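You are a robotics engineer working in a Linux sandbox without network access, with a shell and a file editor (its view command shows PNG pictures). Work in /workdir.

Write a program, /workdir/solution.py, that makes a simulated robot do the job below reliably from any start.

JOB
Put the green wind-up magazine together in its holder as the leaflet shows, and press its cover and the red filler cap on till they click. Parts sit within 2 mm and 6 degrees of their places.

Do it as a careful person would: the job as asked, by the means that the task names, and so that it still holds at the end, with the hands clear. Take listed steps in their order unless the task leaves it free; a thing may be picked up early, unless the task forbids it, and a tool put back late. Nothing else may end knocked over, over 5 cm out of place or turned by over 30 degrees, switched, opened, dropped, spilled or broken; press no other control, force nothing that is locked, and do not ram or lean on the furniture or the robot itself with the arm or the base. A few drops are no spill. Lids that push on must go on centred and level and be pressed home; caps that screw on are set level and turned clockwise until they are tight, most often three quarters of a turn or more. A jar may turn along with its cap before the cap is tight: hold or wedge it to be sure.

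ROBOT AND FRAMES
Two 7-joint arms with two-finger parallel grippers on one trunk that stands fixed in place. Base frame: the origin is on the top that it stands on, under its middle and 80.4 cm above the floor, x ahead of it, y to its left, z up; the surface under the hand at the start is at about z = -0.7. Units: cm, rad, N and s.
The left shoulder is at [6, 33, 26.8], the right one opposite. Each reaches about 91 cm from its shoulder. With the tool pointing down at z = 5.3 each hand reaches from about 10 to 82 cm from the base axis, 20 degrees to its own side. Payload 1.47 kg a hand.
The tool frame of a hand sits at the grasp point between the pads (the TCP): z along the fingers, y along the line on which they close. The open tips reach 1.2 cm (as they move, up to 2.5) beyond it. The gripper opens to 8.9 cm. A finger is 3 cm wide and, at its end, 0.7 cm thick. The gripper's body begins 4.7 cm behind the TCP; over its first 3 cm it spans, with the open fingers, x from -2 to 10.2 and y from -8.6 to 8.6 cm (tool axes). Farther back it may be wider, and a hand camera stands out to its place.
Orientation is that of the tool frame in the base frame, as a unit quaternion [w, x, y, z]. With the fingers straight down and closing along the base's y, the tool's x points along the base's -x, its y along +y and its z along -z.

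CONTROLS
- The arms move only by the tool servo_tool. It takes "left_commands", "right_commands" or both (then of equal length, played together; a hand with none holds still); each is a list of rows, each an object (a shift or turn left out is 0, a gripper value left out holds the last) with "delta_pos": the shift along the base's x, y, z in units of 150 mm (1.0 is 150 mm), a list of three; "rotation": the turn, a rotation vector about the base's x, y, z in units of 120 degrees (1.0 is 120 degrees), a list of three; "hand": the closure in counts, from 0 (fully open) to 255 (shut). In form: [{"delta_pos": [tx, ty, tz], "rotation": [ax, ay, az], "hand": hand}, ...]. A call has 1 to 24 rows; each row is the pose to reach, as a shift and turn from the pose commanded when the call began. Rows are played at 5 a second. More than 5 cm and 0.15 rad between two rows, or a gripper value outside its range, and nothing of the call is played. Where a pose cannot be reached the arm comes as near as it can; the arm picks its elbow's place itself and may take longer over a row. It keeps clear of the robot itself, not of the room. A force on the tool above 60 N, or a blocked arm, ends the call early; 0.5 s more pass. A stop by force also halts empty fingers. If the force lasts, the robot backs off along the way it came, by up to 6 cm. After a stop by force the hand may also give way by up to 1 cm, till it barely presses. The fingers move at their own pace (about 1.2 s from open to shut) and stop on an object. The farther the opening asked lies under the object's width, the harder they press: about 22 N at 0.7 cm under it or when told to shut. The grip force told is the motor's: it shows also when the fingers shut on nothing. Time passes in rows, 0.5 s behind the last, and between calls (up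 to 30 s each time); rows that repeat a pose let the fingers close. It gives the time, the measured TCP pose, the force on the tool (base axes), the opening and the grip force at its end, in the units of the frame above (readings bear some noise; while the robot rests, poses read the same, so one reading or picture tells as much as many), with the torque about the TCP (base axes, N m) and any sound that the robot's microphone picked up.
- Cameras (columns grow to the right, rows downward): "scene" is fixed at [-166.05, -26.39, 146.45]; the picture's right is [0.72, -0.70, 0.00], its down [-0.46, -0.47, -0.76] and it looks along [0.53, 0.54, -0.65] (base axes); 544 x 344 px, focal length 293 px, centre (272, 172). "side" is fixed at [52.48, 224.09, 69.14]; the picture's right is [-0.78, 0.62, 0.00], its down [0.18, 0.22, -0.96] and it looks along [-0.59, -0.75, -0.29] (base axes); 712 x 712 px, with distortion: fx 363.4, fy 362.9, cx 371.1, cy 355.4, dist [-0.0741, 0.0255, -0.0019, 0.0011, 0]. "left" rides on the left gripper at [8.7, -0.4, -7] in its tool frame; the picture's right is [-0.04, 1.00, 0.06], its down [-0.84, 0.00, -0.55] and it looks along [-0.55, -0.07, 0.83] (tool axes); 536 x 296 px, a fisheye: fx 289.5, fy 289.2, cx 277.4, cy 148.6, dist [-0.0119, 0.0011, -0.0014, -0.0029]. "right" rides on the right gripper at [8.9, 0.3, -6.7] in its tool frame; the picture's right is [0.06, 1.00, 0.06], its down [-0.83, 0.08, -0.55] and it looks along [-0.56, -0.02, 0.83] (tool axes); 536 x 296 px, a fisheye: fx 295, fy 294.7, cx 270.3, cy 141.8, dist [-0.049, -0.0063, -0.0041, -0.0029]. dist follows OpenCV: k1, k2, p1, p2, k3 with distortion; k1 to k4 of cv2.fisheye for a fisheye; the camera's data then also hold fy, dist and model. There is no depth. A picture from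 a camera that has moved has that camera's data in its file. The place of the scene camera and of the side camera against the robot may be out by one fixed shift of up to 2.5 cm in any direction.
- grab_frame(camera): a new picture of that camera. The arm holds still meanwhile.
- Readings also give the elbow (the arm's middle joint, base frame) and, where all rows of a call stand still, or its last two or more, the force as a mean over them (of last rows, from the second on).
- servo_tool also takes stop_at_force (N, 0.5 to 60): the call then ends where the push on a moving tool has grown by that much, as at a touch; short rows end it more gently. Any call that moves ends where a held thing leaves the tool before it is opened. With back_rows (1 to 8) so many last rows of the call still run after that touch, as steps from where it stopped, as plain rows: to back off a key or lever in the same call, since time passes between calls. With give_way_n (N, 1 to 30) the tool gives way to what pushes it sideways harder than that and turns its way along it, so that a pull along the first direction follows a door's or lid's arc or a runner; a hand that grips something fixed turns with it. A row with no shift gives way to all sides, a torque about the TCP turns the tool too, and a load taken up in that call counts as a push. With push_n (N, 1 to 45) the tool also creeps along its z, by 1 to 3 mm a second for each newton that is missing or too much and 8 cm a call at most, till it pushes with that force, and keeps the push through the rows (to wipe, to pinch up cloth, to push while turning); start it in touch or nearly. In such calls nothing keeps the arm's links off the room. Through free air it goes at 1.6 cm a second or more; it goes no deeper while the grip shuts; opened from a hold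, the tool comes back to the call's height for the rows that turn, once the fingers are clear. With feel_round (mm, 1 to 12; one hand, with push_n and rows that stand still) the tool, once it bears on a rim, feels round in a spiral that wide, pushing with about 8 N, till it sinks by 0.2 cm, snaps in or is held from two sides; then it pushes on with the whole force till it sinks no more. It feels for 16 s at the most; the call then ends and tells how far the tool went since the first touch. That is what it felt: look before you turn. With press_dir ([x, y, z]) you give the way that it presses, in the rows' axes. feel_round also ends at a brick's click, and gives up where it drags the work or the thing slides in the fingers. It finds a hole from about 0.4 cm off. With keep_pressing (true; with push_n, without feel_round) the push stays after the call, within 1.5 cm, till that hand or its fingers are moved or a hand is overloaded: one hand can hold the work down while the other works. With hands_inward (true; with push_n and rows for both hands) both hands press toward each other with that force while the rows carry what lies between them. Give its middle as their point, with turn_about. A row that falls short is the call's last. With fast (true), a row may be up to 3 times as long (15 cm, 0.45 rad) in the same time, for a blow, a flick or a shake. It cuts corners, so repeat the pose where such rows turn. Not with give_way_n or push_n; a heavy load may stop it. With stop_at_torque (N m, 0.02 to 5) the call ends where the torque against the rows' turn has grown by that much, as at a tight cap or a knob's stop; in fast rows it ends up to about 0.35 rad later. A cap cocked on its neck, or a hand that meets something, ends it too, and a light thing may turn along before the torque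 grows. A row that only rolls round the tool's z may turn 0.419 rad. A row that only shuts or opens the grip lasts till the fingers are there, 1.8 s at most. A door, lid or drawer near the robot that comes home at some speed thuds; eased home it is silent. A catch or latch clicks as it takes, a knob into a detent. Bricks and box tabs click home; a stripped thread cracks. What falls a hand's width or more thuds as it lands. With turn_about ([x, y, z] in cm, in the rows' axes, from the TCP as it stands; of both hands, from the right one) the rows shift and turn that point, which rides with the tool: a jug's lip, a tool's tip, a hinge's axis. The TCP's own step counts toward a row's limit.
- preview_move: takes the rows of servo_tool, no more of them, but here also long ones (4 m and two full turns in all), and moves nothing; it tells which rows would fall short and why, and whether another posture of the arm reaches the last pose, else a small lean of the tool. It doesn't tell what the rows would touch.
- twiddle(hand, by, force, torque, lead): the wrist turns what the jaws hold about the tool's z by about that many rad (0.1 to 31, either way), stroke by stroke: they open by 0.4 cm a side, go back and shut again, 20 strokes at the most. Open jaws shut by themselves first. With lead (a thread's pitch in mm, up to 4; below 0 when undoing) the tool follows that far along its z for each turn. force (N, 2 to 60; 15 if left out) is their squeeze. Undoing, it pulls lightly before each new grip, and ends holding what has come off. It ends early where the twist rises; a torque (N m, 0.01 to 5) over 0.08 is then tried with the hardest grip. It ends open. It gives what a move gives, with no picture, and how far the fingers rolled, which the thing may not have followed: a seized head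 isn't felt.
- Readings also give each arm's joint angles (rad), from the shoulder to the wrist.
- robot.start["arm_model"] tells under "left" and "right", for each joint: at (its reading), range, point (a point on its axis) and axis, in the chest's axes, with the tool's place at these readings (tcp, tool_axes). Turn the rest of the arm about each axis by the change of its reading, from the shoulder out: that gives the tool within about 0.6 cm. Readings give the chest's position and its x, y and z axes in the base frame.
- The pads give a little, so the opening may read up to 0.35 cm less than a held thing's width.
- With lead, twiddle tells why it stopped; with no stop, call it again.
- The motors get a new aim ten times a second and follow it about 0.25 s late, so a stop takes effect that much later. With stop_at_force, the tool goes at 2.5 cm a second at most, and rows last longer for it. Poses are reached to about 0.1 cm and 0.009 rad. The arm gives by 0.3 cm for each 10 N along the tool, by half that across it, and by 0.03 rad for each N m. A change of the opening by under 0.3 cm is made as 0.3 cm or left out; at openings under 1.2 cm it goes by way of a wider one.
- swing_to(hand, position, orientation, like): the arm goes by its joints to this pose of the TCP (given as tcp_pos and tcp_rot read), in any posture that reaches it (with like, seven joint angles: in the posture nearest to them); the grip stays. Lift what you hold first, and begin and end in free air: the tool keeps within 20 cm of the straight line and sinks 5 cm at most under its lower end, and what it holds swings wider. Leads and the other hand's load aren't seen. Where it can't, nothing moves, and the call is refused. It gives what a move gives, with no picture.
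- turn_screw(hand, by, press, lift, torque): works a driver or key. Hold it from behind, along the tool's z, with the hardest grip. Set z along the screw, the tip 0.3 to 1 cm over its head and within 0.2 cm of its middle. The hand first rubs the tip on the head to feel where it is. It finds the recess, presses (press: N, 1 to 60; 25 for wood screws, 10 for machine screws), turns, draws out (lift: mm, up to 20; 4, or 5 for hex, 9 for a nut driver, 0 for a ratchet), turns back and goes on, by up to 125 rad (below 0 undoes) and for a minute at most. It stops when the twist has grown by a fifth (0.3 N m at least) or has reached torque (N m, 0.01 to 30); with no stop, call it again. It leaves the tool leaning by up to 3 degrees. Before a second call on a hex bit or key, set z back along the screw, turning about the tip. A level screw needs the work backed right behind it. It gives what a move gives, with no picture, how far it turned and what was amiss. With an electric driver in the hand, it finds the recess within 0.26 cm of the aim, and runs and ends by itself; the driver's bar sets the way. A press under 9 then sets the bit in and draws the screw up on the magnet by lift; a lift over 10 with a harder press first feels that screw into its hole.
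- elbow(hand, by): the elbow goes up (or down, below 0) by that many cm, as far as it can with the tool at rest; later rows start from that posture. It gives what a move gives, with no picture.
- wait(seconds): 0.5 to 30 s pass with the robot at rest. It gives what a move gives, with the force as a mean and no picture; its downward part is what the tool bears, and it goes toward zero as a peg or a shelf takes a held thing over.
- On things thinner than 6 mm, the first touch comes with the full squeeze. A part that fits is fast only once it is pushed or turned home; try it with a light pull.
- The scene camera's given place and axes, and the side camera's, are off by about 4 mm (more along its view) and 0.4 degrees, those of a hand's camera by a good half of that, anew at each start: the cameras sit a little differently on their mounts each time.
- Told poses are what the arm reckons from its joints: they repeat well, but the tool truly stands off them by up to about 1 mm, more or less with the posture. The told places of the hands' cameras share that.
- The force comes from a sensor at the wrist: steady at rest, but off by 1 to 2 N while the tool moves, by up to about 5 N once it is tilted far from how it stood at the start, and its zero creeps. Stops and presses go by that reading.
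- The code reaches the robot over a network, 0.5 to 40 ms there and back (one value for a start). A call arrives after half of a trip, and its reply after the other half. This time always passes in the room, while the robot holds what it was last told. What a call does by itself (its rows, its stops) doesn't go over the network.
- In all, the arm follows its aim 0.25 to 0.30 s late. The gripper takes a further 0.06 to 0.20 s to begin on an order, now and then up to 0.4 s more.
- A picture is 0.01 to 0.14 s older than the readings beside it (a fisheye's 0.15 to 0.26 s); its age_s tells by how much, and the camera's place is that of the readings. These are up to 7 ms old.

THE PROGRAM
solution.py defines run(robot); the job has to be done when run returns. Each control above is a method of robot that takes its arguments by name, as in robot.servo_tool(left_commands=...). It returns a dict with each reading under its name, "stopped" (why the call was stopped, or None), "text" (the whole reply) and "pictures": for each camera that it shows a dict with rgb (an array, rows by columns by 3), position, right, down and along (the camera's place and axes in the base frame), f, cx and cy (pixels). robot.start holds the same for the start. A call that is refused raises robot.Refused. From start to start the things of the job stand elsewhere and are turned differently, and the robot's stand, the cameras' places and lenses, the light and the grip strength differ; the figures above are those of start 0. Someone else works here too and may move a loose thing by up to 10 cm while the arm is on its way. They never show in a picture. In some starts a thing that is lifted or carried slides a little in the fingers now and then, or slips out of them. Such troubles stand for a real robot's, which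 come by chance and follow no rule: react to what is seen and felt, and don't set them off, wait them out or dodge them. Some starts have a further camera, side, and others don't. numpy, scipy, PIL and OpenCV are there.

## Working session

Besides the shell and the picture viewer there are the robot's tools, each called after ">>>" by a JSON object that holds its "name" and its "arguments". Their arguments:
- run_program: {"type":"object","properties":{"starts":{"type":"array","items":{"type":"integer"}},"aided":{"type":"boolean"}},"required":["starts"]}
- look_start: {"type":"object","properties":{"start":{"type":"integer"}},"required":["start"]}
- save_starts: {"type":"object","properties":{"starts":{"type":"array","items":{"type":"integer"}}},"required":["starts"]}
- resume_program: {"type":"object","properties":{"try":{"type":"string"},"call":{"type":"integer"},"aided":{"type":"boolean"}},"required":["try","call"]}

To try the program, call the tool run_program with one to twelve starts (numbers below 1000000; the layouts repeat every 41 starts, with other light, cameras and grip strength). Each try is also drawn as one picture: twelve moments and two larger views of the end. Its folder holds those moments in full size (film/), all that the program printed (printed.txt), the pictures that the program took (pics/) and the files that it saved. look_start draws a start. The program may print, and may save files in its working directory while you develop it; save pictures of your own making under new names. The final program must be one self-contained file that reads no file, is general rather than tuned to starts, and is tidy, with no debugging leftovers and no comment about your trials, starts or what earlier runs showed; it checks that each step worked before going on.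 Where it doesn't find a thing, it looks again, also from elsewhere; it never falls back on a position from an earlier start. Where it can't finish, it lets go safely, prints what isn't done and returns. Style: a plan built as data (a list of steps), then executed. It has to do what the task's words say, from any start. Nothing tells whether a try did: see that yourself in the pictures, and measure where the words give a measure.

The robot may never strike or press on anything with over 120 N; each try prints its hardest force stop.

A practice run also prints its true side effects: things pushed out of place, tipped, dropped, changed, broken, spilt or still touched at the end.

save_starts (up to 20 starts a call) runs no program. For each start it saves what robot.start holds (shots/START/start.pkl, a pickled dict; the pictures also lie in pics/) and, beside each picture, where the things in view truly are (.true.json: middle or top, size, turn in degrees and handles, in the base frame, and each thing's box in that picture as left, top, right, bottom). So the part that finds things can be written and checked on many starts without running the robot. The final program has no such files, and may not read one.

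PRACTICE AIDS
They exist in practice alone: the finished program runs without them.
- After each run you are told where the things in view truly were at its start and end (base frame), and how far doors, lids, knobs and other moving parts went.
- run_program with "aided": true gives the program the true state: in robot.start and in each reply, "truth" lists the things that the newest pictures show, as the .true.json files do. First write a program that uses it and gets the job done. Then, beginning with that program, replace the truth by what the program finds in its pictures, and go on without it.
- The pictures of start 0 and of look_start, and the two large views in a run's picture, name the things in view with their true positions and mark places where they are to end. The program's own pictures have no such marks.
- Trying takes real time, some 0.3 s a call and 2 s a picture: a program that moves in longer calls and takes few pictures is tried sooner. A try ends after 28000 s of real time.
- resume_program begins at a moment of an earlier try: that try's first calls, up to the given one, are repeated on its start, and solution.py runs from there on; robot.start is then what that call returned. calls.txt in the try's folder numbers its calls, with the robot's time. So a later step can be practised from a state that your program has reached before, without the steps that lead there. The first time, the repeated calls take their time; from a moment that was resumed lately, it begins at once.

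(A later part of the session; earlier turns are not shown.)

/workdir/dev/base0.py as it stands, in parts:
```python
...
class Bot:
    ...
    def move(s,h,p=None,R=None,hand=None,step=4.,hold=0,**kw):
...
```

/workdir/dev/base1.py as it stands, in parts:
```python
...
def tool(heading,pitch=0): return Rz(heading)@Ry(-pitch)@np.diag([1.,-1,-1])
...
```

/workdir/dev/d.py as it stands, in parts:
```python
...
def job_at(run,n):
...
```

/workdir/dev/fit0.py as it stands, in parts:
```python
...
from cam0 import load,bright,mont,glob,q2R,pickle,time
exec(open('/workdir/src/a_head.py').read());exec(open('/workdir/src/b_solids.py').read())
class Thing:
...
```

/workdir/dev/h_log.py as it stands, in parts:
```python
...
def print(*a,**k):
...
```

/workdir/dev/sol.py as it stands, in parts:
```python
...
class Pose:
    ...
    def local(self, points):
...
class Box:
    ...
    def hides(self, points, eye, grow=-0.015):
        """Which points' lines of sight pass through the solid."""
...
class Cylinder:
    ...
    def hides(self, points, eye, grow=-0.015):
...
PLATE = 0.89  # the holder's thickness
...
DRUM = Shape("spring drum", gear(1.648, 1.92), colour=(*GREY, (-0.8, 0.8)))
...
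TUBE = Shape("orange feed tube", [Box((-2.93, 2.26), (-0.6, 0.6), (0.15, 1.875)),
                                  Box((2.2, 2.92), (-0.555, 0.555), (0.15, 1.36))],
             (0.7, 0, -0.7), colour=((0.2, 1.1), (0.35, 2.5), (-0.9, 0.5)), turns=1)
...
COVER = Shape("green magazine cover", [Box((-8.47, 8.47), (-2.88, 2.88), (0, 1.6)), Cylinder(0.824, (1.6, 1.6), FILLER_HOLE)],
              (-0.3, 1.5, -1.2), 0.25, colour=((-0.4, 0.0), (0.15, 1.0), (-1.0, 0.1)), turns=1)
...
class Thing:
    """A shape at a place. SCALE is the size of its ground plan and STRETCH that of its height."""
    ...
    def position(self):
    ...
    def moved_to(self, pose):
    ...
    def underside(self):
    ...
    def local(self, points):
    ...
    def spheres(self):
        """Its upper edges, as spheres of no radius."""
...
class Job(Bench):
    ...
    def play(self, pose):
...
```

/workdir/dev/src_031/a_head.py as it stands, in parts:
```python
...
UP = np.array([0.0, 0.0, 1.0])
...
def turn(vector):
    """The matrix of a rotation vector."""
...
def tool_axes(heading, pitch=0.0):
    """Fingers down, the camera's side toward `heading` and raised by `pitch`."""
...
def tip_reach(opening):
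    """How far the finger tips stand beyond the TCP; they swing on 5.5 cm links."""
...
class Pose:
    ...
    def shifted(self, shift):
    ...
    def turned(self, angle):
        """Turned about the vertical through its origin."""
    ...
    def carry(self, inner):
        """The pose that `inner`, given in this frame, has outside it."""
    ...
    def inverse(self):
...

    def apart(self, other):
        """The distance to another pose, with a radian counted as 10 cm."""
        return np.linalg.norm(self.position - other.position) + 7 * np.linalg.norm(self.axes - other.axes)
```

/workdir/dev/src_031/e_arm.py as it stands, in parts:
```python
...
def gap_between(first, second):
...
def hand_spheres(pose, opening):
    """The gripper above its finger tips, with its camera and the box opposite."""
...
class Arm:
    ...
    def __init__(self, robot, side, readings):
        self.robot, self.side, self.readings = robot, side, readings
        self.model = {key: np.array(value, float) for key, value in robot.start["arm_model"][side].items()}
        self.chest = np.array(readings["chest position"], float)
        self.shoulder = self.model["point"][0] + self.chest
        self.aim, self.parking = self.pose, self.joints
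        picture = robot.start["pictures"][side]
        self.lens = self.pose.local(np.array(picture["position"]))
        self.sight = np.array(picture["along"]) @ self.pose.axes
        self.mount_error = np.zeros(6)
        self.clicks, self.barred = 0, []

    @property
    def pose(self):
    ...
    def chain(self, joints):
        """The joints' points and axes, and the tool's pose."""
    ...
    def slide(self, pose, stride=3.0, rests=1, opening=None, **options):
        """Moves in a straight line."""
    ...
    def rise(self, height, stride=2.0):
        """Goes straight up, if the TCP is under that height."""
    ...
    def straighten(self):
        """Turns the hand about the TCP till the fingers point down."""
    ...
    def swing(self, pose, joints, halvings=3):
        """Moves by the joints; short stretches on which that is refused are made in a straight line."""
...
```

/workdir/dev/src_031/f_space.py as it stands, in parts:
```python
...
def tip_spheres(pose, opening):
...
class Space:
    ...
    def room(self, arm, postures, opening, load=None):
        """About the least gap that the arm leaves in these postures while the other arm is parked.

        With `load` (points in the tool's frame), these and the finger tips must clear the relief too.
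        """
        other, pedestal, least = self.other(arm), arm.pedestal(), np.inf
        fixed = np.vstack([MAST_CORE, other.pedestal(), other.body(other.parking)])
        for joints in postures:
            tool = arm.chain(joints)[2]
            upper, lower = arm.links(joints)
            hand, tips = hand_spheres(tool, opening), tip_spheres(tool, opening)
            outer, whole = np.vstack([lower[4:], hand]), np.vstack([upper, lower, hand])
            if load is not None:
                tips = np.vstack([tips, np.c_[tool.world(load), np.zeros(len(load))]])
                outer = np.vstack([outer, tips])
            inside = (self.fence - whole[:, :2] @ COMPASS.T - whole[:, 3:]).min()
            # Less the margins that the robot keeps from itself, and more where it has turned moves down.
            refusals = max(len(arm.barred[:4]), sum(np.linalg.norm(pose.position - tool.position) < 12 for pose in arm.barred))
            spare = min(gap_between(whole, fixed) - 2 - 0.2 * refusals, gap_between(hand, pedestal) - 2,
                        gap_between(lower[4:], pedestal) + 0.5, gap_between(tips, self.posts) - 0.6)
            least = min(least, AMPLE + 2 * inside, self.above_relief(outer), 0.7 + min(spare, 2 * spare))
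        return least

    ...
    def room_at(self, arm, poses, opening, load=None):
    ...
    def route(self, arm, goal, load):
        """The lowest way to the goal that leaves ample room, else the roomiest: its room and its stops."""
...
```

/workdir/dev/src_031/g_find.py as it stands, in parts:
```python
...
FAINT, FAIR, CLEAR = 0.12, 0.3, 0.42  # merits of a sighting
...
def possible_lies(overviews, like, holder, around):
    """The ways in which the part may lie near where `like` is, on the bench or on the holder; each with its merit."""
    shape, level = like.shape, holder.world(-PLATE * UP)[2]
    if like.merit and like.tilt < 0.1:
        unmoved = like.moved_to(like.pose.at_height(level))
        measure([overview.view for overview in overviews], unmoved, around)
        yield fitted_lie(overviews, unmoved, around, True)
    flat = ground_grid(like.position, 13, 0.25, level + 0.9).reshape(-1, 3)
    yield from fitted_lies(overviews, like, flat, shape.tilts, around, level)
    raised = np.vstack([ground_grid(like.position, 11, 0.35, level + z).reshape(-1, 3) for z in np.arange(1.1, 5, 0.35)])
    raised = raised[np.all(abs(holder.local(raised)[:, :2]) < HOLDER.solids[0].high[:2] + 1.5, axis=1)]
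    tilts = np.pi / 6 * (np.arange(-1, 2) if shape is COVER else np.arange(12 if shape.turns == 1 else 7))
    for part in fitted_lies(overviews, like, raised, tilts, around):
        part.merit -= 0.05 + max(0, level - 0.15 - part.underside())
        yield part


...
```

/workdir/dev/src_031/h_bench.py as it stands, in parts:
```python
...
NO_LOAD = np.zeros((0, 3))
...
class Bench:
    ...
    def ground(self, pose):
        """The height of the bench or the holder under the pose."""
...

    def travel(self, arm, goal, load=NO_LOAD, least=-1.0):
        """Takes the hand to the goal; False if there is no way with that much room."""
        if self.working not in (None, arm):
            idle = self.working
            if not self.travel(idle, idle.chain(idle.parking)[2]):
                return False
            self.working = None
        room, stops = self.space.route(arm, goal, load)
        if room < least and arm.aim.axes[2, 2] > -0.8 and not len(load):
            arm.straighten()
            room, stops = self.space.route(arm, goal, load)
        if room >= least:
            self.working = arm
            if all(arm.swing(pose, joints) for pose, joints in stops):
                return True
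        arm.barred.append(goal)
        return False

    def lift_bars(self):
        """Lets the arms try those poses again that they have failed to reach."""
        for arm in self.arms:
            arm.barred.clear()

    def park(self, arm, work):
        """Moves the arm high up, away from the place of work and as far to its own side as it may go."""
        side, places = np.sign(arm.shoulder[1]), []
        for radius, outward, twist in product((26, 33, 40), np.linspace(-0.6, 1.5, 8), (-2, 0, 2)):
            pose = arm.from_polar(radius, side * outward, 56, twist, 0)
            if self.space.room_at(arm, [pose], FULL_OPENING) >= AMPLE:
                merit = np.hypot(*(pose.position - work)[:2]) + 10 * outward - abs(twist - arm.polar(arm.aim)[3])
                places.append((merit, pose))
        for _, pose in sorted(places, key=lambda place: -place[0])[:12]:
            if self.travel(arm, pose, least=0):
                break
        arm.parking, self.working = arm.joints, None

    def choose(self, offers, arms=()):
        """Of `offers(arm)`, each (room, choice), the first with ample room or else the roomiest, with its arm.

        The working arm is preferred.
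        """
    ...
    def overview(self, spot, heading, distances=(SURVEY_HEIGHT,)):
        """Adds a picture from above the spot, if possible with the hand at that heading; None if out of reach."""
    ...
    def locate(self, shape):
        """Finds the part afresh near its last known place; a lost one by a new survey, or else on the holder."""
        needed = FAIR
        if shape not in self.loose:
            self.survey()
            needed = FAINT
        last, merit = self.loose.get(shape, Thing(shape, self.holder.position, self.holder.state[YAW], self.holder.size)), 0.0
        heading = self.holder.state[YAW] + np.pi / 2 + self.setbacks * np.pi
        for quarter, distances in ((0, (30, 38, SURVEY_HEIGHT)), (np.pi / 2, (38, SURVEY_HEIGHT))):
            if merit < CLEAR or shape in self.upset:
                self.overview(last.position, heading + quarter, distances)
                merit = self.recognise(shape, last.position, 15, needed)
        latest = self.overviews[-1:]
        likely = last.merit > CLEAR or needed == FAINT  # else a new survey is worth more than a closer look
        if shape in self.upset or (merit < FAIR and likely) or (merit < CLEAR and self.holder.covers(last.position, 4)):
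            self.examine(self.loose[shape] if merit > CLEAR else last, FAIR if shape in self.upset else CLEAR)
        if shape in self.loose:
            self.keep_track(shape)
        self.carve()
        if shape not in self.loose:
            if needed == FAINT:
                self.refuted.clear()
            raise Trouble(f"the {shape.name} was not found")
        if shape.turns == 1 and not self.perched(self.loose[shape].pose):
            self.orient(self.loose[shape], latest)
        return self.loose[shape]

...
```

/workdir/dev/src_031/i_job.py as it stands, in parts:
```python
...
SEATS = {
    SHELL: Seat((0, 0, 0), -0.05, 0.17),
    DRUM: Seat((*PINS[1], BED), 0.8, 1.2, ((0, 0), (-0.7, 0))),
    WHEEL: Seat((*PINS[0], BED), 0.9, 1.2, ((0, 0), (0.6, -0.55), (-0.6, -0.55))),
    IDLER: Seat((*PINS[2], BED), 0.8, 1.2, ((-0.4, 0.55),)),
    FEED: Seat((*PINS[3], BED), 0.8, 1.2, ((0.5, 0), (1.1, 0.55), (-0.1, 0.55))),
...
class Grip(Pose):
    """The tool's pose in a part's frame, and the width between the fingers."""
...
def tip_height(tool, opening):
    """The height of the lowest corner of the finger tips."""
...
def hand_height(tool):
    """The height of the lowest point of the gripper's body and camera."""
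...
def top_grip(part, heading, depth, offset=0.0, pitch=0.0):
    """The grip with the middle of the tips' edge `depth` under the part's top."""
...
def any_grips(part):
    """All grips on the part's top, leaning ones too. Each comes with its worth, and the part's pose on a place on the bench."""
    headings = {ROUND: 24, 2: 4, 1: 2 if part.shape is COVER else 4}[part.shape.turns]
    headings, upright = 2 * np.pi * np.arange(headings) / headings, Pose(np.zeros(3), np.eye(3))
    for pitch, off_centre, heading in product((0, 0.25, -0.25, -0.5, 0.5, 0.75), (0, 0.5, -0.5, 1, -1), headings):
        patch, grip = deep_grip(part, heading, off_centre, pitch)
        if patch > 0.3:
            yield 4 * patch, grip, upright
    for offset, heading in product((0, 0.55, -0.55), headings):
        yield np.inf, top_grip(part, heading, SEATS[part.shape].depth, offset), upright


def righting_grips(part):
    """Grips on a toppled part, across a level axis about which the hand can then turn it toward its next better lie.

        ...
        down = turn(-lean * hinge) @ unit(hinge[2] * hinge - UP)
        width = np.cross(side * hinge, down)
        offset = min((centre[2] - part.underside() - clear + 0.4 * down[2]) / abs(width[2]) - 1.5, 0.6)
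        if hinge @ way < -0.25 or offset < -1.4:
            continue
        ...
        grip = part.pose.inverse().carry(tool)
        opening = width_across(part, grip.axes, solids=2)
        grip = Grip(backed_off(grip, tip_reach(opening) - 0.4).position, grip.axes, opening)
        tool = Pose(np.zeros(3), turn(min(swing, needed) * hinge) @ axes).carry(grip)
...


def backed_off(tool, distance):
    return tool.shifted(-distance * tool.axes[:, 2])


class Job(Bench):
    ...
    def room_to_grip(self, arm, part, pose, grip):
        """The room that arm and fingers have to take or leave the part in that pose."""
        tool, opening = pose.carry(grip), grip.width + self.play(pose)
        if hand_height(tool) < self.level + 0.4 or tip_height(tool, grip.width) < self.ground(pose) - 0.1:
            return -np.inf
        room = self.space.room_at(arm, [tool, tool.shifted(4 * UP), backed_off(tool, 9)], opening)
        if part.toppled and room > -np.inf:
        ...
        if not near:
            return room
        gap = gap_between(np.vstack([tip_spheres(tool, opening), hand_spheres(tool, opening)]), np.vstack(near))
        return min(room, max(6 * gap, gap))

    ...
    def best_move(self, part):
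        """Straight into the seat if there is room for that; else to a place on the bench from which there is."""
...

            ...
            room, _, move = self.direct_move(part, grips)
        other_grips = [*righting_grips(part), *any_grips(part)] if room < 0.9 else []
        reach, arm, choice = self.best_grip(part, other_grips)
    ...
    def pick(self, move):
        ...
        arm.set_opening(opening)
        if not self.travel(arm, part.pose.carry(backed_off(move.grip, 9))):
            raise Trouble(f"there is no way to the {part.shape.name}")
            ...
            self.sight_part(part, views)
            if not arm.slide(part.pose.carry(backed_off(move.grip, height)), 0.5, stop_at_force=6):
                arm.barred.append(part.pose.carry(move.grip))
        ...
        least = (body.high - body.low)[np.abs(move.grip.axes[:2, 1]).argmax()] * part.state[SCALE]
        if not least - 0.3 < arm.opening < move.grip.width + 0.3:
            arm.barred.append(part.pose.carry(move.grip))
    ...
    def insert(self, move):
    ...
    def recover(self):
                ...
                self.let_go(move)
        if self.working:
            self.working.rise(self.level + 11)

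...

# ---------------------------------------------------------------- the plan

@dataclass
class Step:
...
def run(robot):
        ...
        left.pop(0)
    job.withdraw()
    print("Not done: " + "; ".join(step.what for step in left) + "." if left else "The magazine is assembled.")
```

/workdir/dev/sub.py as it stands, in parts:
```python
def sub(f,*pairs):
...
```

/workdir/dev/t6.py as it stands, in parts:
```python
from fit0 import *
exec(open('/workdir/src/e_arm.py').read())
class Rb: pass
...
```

```bash
cd /workdir && python - <<'E'
import sys;sys.path.insert(0,'dev')
from sub import sub
sub('src/a_head.py','''    def apart(self, other):''','''    def backed_off(self, distance):
        return self.shifted(-distance * self.axes[:, 2])

    def apart(self, other):''')
sub('src/e_arm.py','''        self.clicks, self.barred = 0, []
''','''        self.clicks = 0
        self.barred = []   # poses that it has failed to reach
        self.refused = []  # places to which a planned way has failed
''')
sub('src/f_space.py','''            refusals = max(len(arm.barred[:4]), sum(np.linalg.norm(pose.position - tool.position) < 12 for pose in arm.barred))
            spare = min(gap_between(whole, fixed) - 2 - 0.2 * refusals,''','''            refusals = max(len(arm.refused[:2]), sum(np.linalg.norm(place - tool.position) < 12 for place in arm.refused))
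            spare = min(gap_between(whole, fixed) - 2 - 0.45 * refusals,''')
sub('src/h_bench.py',('    def travel(self','    def park(self'),'''    def travel(self, arm, goal, load=NO_LOAD, least=-1.0):
        """Takes the hand to the goal; False if there is no way with that much room."""
        if self.working is not arm and not self.withdraw():
            return False
        room, stops = self.space.route(arm, goal, load)
        if room < least and self.working and self.get_clear(arm, load):
            room, stops = self.space.route(arm, goal, load)
        if room >= least:
            self.working = arm
            if all(arm.swing(pose, joints) for pose, joints in stops):
                return True
            arm.refused.append(goal.position)
        arm.barred.append(goal)
        return False

    def withdraw(self, least=-1.0):
        """Takes the working arm back to where it was parked; False if there is no way with that much room."""
        arm = self.working
        if arm:
            goal = arm.chain(arm.parking)[2]
            arm.barred = [pose for pose in arm.barred if pose.apart(goal) > 2]
            if self.travel(arm, goal, least=least):
                self.working = None
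        return not self.working

    def retreat(self, arm, distance):
        """Draws the hand straight up, or back along its fingers if that leaves more room."""
        ways = arm.aim.shifted(distance * UP), arm.aim.backed_off(distance)
        arm.slide(max(ways, key=lambda pose: min(1.0, self.space.room_at(arm, [pose], arm.opening))), 2.0)

    def get_clear(self, arm, load):
        """Takes the hand out of a tight spot or an awkward lean; False if it is in neither."""
        tight = self.space.room(arm, [arm.joints], arm.opening) < 1
        awkward = arm.aim.axes[2, 2] > -0.8 and not len(load)
        if tight:
            self.retreat(arm, 5)
        if awkward:
            arm.straighten()
        return tight or awkward

    def lift_bars(self):
        """Lets the arms try those poses again that they have failed to reach."""
        for arm in self.arms:
            arm.barred, arm.refused = [], []

''',
'''            if merit < CLEAR or shape in self.upset:
                self.overview(last.position, heading + quarter, distances)
''','''            if (merit < CLEAR or shape in self.upset) and self.overview(last.position, heading + quarter, distances):
''')
sub('src/g_find.py','    if like.merit and like.tilt < 0.1:','    if overviews and like.merit and like.tilt < 0.1:')
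sub('src/i_job.py','''def backed_off(tool, distance):
    return tool.shifted(-distance * tool.axes[:, 2])
''','''def rough_grips(part):
    """Grips from above on a toppled part, however it lies; they serve to fetch it out of a corner."""
    if not part.toppled:
        return
    lie = Pose((part.position[2] - part.underside()) * UP, part.pose.axes)
    points = part.spheres()[:, :3] - part.middle
    for pitch, heading, offset in product((0, 0.25, -0.25, -0.5, 0.5), np.radians(np.arange(0, 360, 15)), (0, 0.7, -0.7)):
        axes = tool_axes(heading, pitch)
        across = points @ axes[:, 1]
        tips = part.middle + (across.min() + across.max()) / 2 * axes[:, 1] + offset * axes[:, 0]
        tips[2] = max(part.underside() + 0.25 + 1.5 * abs(axes[2, 0]), tips[2] - 0.7)
        grip = part.pose.inverse().carry(Pose(tips, axes).backed_off(tip_reach(0)))
        if np.ptp(across) < 4.5:
            yield 0.45 - 0.05 * np.ptp(across) - 0.2 * abs(offset), Grip(grip.position, grip.axes, np.ptp(across)), lie
''',
'backed_off(grip, tip_reach(opening) - 0.4).position','grip.backed_off(tip_reach(opening) - 0.4).position',
'backed_off(tool, 9)]','tool.backed_off(9)]',
'backed_off(move.grip, 9)','move.grip.backed_off(9)','backed_off(move.grip, height)','move.grip.backed_off(height)',
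'''        yield np.inf, top_grip(part, heading, SEATS[part.shape].depth, offset), upright
''','''        yield np.inf, top_grip(part, heading, SEATS[part.shape].depth, offset), upright
    if part.shape is COVER:  # beside the holder, a finger has to stay over its plate and between its blocks
        for offset, heading in product((0, 1.5, -1.5, 3, -3, 4.5, -4.5), headings):
            yield 0.8, top_grip(part, heading, COVER.top - PLATE - 0.16, offset), upright
''',
'''        if hand_height(tool) < self.level + 0.4 or tip_height(tool, grip.width) < self.ground(pose) - 0.1:
            return -np.inf
''','''        tips = tip_spheres(tool, opening)
        if hand_height(tool) < self.level + 0.4 or tip_height(tool, grip.width) < self.ground(pose) - 0.1:
            return -np.inf
        if self.holder.hides(tips[:, :3], tool.position + 50 * UP, 0.2).any():
            return -np.inf
''',
'np.vstack([tip_spheres(tool, opening), hand_spheres(tool, opening)]), np.vstack(near))','np.vstack([tips, hand_spheres(tool, opening)]), np.vstack(near))',
'[*righting_grips(part), *any_grips(part)]','[*righting_grips(part), *any_grips(part), *rough_grips(part)]',
'''        if not least - 0.3 < arm.opening < move.grip.width + 0.3:''','''        if not (0.8 if part.toppled else least - 0.3) < arm.opening < move.grip.width + 0.3:''',
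('''        if self.working:
            self.working.rise(self.level + 11)''','''

# ---------------------------------------------------------------- the plan'''),'''        if self.working and self.working.aim.position[2] < self.level + 10:
            self.retreat(self.working, self.level + 11 - self.working.aim.position[2])
''',
'    job.withdraw()\n','    job.withdraw(least=0.5)\n')
E
dev/build.sh dev/h_log.py; cd dev; cat > t64.py <<'E'
from d import *
def show(j,p,tag):
    t=time.process_time()
    try: m=j.best_move(p)
    except Trouble as e: print(tag,e);return
    T=m.part.pose.carry(m.grip);print(tag,m.arm.side,m.into_seat,'room %.2f w %.1f z-axis'%(j.room_to_grip(m.arm,m.part,m.part.pose,m.grip),m.grip.width),T.axes[:,2],'tips %.2f'%(tip_height(T,m.grip.width)-j.level),'goal',m.goal.position[:2],'%.0fs'%(time.process_time()-t))
j=job_at('032_start1017',41);p=j.loose[DRUM];print(p.middle,p.tilt)
for a in (0,.5,1,2,3,4.5):
    q=p.moved_to(p.pose.turned(a));q.state[:3]+=p.middle-q.middle;j.loose[DRUM]=q;show(j,q,'drum %.1f'%a)
j=job_at('032_start1012',70);p=j.loose[COVER]
for x,y,yaw in((31.5,10.6,-90),(31.0,13.6,-86),(31.6,5,-86)):
    q=j.loose[COVER]=Thing(COVER,[x,y,j.level],np.radians(yaw),p.size);show(j,q,'cover')
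j=job_at('032_start1021',52);p=j.loose[TUBE]
for s in(1,-1):
    q=p.moved_to(Pose(np.zeros(3),turn(-.12*UP)@turn([s*np.pi/2,0,0])));q.state[:3]+=np.array([13.2,8.1,0])-q.middle;q.state[2]+=j.level-q.underside();j.loose[TUBE]=q;show(j,q,'tube')
E
OMP_NUM_THREADS=1 python t64.py
```

```text
2115 solution.py
[14.57 33.86  1.49] 1.7762835152500118
drum 0.0 left False room -0.07 w 3.7 z-axis [-0.48 -0.   -0.88] tips 0.25 goal [-21.   0.] 4s
drum 0.5 left False room 0.76 w 3.8 z-axis [-0.56  0.23 -0.8 ] tips 0.34 goal [ -7. -10.] 5s
drum 1.0 left False room 1.50 w 3.8 z-axis [-0.6  -0.07 -0.8 ] tips 0.34 goal [-21.  10.] 6s
drum 2.0 left False room -0.08 w 3.3 z-axis [-0.48 -0.   -0.88] tips 0.23 goal [-21.   0.] 5s
drum 3.0 left False room -0.08 w 3.4 z-axis [-0.48 -0.   -0.88] tips 0.24 goal [-21.   0.] 5s
drum 4.5 left False room -0.07 w 4.0 z-axis [-0.48 -0.   -0.88] tips 0.28 goal [-21.   0.] 4s
cover right False room 2.50 w 5.5 z-axis [ 0.  0. -1.] tips 0.97 goal [ 0. 10.] 1s
cover right False room 0.80 w 5.5 z-axis [ 0.02 -0.25 -0.97] tips 0.25 goal [ 0. 10.] 1s
cover right False room 1.51 w 5.5 z-axis [ 0.  0. -1.] tips 0.97 goal [ 7. 10.] 1s
tube left False room 2.44 w 2.3 z-axis [-0. -0. -1.] tips 0.18 goal [  0. -10.] 5s
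tube left False room 2.45 w 2.4 z-axis [ 0.  0. -1.] tips 0.19 goal [  0. -10.] 3s
```

```bash
cd /workdir/dev && cat > t65.py <<'E'
from d import *
j=job_at('032_start1012',70);p=j.loose[COVER]
q=j.loose[COVER]=Thing(COVER,[31.0,13.6,j.level],np.radians(-86),p.size);m=j.best_move(q);T=m.part.pose.carry(m.grip)
print(j.holder.state[:6],j.holder.local(q.position),m.grip.position,j.play(q.pose));t=tip_spheres(T,m.grip.width+1.4)[:,:3];print(j.holder.local(t)[[0,3,12,15]],j.holder.hides(t,T.position+50*UP,.2).any())
E
OMP_NUM_THREADS=1 python t65.py
```

```text
[23.53  9.66  0.48 -1.5   0.96  0.92] [-3.52  8.04 -0.89] [1.98 0.   2.72] 1.4
[[-2.17 12.06  0.23]
 [ 0.04 12.05  0.82]
 [-2.2   4.01  0.23]
 [ 0.01  4.    0.82]] False
```

```bash
cd /workdir && python - <<'E'
import sys;sys.path.insert(0,'dev')
from sub import sub
sub('src/i_job.py','''        if self.holder.hides(tips[:, :3], tool.position + 50 * UP, 0.2).any():
''','''        if self.holder.hides(np.vstack([tips, tip_spheres(tool, grip.width)])[:, :3] - 0.25 * UP, tool.position + 50 * UP, 0.2).any():
''')
E
dev/build.sh dev/h_log.py; cd dev; OMP_NUM_THREADS=1 python t64.py | tail -5; cat h_drop.py
```

```text
2115 solution.py
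cover right False room 2.50 w 5.5 z-axis [ 0.  0. -1.] tips 0.97 goal [ 0. 10.] 1s
cover right False room 0.84 w 5.5 z-axis [ 0.  0. -1.] tips 0.97 goal [ 0. 10.] 0s
cover right False room 1.51 w 5.5 z-axis [ 0.  0. -1.] tips 0.97 goal [ 7. 10.] 0s
tube left False room 2.44 w 2.3 z-axis [-0. -0. -1.] tips 0.18 goal [  0. -10.] 5s
tube left False room 2.45 w 2.4 z-axis [ 0.  0. -1.] tips 0.19 goal [  0. -10.] 4s
RNG=[None];DROPPED=set();HELP=True;P_DROP=1.0
_line_up=Job.line_up
def line_up(s,move):
    sh,arm=move.part.shape,move.arm
    if RNG[0] is None: RNG[0]=np.random.default_rng(int(abs(s.holder.state[:3].sum())*1e4))
    R=RNG[0]
    if sh in DROPPED or R.random()>P_DROP: DROPPED.add(sh);return _line_up(s,move)
    DROPPED.add(sh);tool=s.holder.pose.carry(move.goal).at_height(s.carry_level).carry(move.grip)
    for k in range(60):
        if k%20==0: bench=R.random()<.6 and sh is not COVER
        if bench:
            P=[t.position for t in s.free_places(move.part,[0])];p=P[R.integers(len(P))]
            spin=turn(tool.axes[:,1 if sh.turns==ROUND or sh is BALLAST else 0]*R.choice([-1,1])*R.uniform(1.0,1.35))
            pose=Pose(np.r_[p[:2],s.level+7.5],spin@tool.axes)
            if sh.turns==ROUND: pose=pose.turned(R.uniform(-1.5,1.5))
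        else: pose=Pose(np.r_[s.holder.world(R.uniform(-1,1,3)*(10,5.2,0))[:2],tool.position[2]],tool.axes)
        if s.space.room_at(arm,[pose],arm.opening,NO_LOAD)>1.5 and hand_height(pose)>s.level+3.5 and (lambda q:q[5]*np.cos(q[4]))(arm.posture(pose))>.3: break
    else: return _line_up(s,move)
    s.carry(move,pose);log('DROP',sh.name,'bench' if bench else 'holder');arm.set_opening(move.grip.width+1.2);arm.rest();arm.rise(arm.aim.position[2]+2);arm.set_opening(0);s.check_hold()
Job.line_up=line_up
_co=carry_out
def carry_out(job,step,robot):
    step.tries=min(step.tries,8)
    if step.what.startswith('press') and step.arguments[0] not in job.fitted: return True
    ok=_co(job,step,robot)
    if not ok: log('GAVE UP',step.what)
    return ok
```

```bash
cd /workdir && ls && cat dev/build.sh && wc -l src/*.py
```

```text
__pycache__
dev
pics
runs
shots
solution.py
src
start0
#!/bin/bash
# usage: dev/build.sh [dev hook files...]
cd /workdir
python - "$@" <<'P'
import sys,glob
parts=[open(f).read().rstrip()+'\n' for f in sorted(glob.glob('src/*.py'))+sys.argv[1:]]
open('solution.py','w').write('\n\n'.join(parts))
open('dev/sol.py','w').write('\n\n'.join(parts[:len(glob.glob('src/*.py'))]))
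P
python -m py_compile solution.py && wc -l solution.py
    84 src/a_head.py
    75 src/b_solids.py
   139 src/c_shapes.py
   172 src/d_fit.py
   217 src/e_arm.py
   119 src/f_space.py
   278 src/g_find.py
   390 src/h_bench.py
   555 src/i_job.py
  2029 total
```

```bash
cd /workdir && dev/build.sh dev/h_log.py && cat dev/h_log.py | head -60 && cat dev/h_drop.py
```

```text
2115 solution.py
import pickle,time,traceback,sys
np.set_printoptions(precision=3,suppress=True,linewidth=200)
TRUTH={};TAG=['first'];COUNT=[0];LOG=open('log.txt','w');J=[None];SPY=[None]
_print=print
def log(*a): _print(*a,file=LOG,flush=True)
def note_truth(o):
    for x in o.get('truth') or []: TRUTH[x['name']]=x
class Spy:
    def __init__(s,r): s.r=r;s.start=r.start;s.Refused=r.Refused;note_truth(r.start);s.n=0;s.last=r.start;SPY[0]=s
    def __getattr__(s,name):
        def call(**k):
            try: o=getattr(s.r,name)(**k)
            except s.r.Refused as e: log('REFUSED',name,e);pickle.dump((k,{a:v for a,v in s.last.items() if a.startswith(('left_','right_'))}),open('refused.p','ab'));raise
            s.n+=1;note_truth(o)
            if 'left_tcp_pos' in o: s.last=o
            ex={a:v for a,v in o.items() if a not in('text','pictures','truth','t','stops so far') and v is not None and not a.startswith(('left_','right_','chest','head')) and 'joints allow' not in a}
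            h=k.get('hand') or k.get('camera') or('left' if 'left_commands' in k else 'right')
            if name=='grab_frame':
                COUNT[0]+=1;L=s.last;log(f'  #{s.n} pic {COUNT[0]:03d}_{TAG[0]}');j=J[0]
                pickle.dump(dict(pic=o['pictures'][h],hand=h,T=dict(TRUTH),read={a:v for a,v in L.items() if a.startswith(('left_','right_','chest'))},me={a.side:a.mount_error.copy() for a in j.arms},
                  things={t.shape.name:t.state.copy() for t in j.things if t},grip=j.carrying and (j.carrying.part.shape.name,j.carrying.grip.position,j.carrying.grip.axes)),open(f'{COUNT[0]:03d}_{TAG[0]}.pkl','wb'))
                m=j.carrying
                if m and m.part.shape.name in TRUTH: log(' inhand',terr(m.part.moved_to(m.arm.pose.carry(m.grip.inverse())),m.arm.pose.axes))
            elif name=='preview_move': log(f'  #{s.n} preview',ex)
            elif name!='wait' or ex: log(f'  #{s.n} t{o["t"]} {name[:5]} {h[0]}',o[h+'_tcp_pos'],'F',o[h+'_contact_force'],'w',o[h+'_opening'],o[h+'_grip_force'],{a:v for a,v in k.items() if a not in('hand','position','orientation','like','seconds') and 'commands' not in a} or '',ex or '')
            return o
        return call
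def terr(p,axes=np.eye(3)):
    t=TRUTH.get('green magazine shell' if p.shape in(HOLDER,SHELL) else p.shape.name)
    if not t: return ''
    e=(np.r_[t['centre'][:2],t['foot_top_z'][0]]-p.position if p.tilt<.1 and t['tilt']<6 else t['centre']-p.middle)@axes
    return 'true-%.2f,%.2f,%.2f'.replace('-',' ')%tuple(e)+(' yaw %.0f'%np.degrees(wrap((np.radians(t['yaw'])-p.state[YAW])*(p.shape.turns%23))/(p.shape.turns%23)) if p.shape.turns<ROUND or p.shape in(HOLDER,SHELL) else '')+(' TILT %s'%t['tilt'] if t['tilt'] else '')
def wrapm(c,n,after,before=None):
    f=getattr(c,n) if c else globals()[n]
    def g(*a,**k):
        t=time.process_time();b=before and before(*a);r=f(*a,**k);m=after(r,b,*a)
        if m is not None: log(n,m,'(%.1fs)'%(time.process_time()-t))
        return r
    setattr(c,n,g) if c else globals().__setitem__(n,g)
wrapm(Space,'route',lambda r,b,s,arm,goal,load:'%s %s room %.1f n%d'%(arm.side,goal.position.round(),r[0],len(r[1])) if r[0]<2 else None)
wrapm(None,'find_part',lambda r,b,O,like,*a:f"{like.shape.name} [{r[0]:.2f}] {terr(r[1]) if r[1] else 'NONE'}")
wrapm(None,'support',lambda r,b,V,t,a:'%s %s %.2f %s'%(sys._getframe(2).f_code.co_name,t.shape.name,r,terr(t)) if sys._getframe(2).f_code.co_name not in('find_part','<lambda>','<genexpr>') else None)
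wrapm(Job,'locate_shell',lambda r,b,s:'m%.2f apart %.2f %s'%(r.merit,r.pose.apart(s.holder.pose),terr(r)))
_pl=possible_lies
def possible_lies(O,l,*a):
    t=time.process_time();R=list(_pl(O,l,*a));p=max(R,key=lambda p:p.merit-.01*np.linalg.norm(p.middle-l.middle),default=l)
    log('best_lie %dv %.2f d%.0f tilt %.0f z %.1f %s (%.0fs)'%(len(O),p.merit,np.linalg.norm(p.middle-l.middle),np.degrees(p.tilt),p.underside()-J[0].level,terr(p),time.process_time()-t));return R
wrapm(Job,'allow_for_slide',lambda r,b,s,m,v:'%.2f'%(m.grip.position[2]-b) if m.grip.position[2]!=b else None,lambda s,m,v:m.grip.position[2])
wrapm(None,'measure',lambda r,b,V,p,*a:'seat off %s yaw %.3f'%((J[0].shell.local(p.position)-SEATS[p.shape].at),wrap(p.state[3]-J[0].holder.state[3])) if sys._getframe(2).f_code.co_name=='check_seated' else None)
wrapm(None,'calibrate',lambda r,b,V,h,*a:f'{len(V)} views {r:.2f} {h.state[:6]} {terr(h)} me {V[-1].mount_error}')
wrapm(Job,'best_move',lambda m,b,s,p:'%s %s seat=%s room %.1f pitch %.2f %s'%(p.shape.name,m.arm.side,m.into_seat,s.room_to_grip(m.arm,m.part,m.part.pose,m.grip),m.part.pose.carry(m.grip).axes[2,0],'RIGHTING'*int(p.toppled)))
wrapm(Job,'measure_grip',lambda r,b,s,m:f'{m.grip.inverse().position-b} w {m.arm.opening-m.grip.width:.2f}',lambda s,m:m.grip.inverse().position)
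wrapm(Job,'sight_holder',lambda r,b,s,*a:f'{(s.holder.state-b)[:4]}',lambda s,*a:s.holder.state.copy())
wrapm(Arm,'lower',lambda r,b,s,g,*t:'%s %.2f xy %s'%(sys._getframe(2).f_code.co_name,r,(s.pose.position-g.position)[:2]))
_carry_out=carry_out
def carry_out(job,step,robot):
    J[0]=job;w=step.what.split();TAG[0]={'find':'first','survey':'over','calibrate':'cal'}.get(w[0]) or (step.arguments[0].name.replace(' gear','').split()[-1] if step.arguments else w[0])
    log('=====',step.what,'#%d'%SPY[0].n);r=_carry_out(job,step,robot)
    if step.arguments and step.arguments[0] in job.fitted: log('RESULT',terr(job.fitted[step.arguments[0]],job.holder.pose.axes))
    return r
RNG=[None];DROPPED=set();HELP=True;P_DROP=1.0
_line_up=Job.line_up
def line_up(s,move):
    sh,arm=move.part.shape,move.arm
    if RNG[0] is None: RNG[0]=np.random.default_rng(int(abs(s.holder.state[:3].sum())*1e4))
    R=RNG[0]
    if sh in DROPPED or R.random()>P_DROP: DROPPED.add(sh);return _line_up(s,move)
    DROPPED.add(sh);tool=s.holder.pose.carry(move.goal).at_height(s.carry_level).carry(move.grip)
    for k in range(60):
        if k%20==0: bench=R.random()<.6 and sh is not COVER
        if bench:
            P=[t.position for t in s.free_places(move.part,[0])];p=P[R.integers(len(P))]
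            spin=turn(tool.axes[:,1 if sh.turns==ROUND or sh is BALLAST else 0]*R.choice([-1,1])*R.uniform(1.0,1.35))
            pose=Pose(np.r_[p[:2],s.level+7.5],spin@tool.axes)
            if sh.turns==ROUND: pose=pose.turned(R.uniform(-1.5,1.5))
        else: pose=Pose(np.r_[s.holder.world(R.uniform(-1,1,3)*(10,5.2,0))[:2],tool.position[2]],tool.axes)
        if s.space.room_at(arm,[pose],arm.opening,NO_LOAD)>1.5 and hand_height(pose)>s.level+3.5 and (lambda q:q[5]*np.cos(q[4]))(arm.posture(pose))>.3: break
    else: return _line_up(s,move)
    s.carry(move,pose);log('DROP',sh.name,'bench' if bench else 'holder');arm.set_opening(move.grip.width+1.2);arm.rest();arm.rise(arm.aim.position[2]+2);arm.set_opening(0);s.check_hold()
Job.line_up=line_up
_co=carry_out
def carry_out(job,step,robot):
    step.tries=min(step.tries,8)
    if step.what.startswith('press') and step.arguments[0] not in job.fitted: return True
    ok=_co(job,step,robot)
    if not ok: log('GAVE UP',step.what)
    return ok
```

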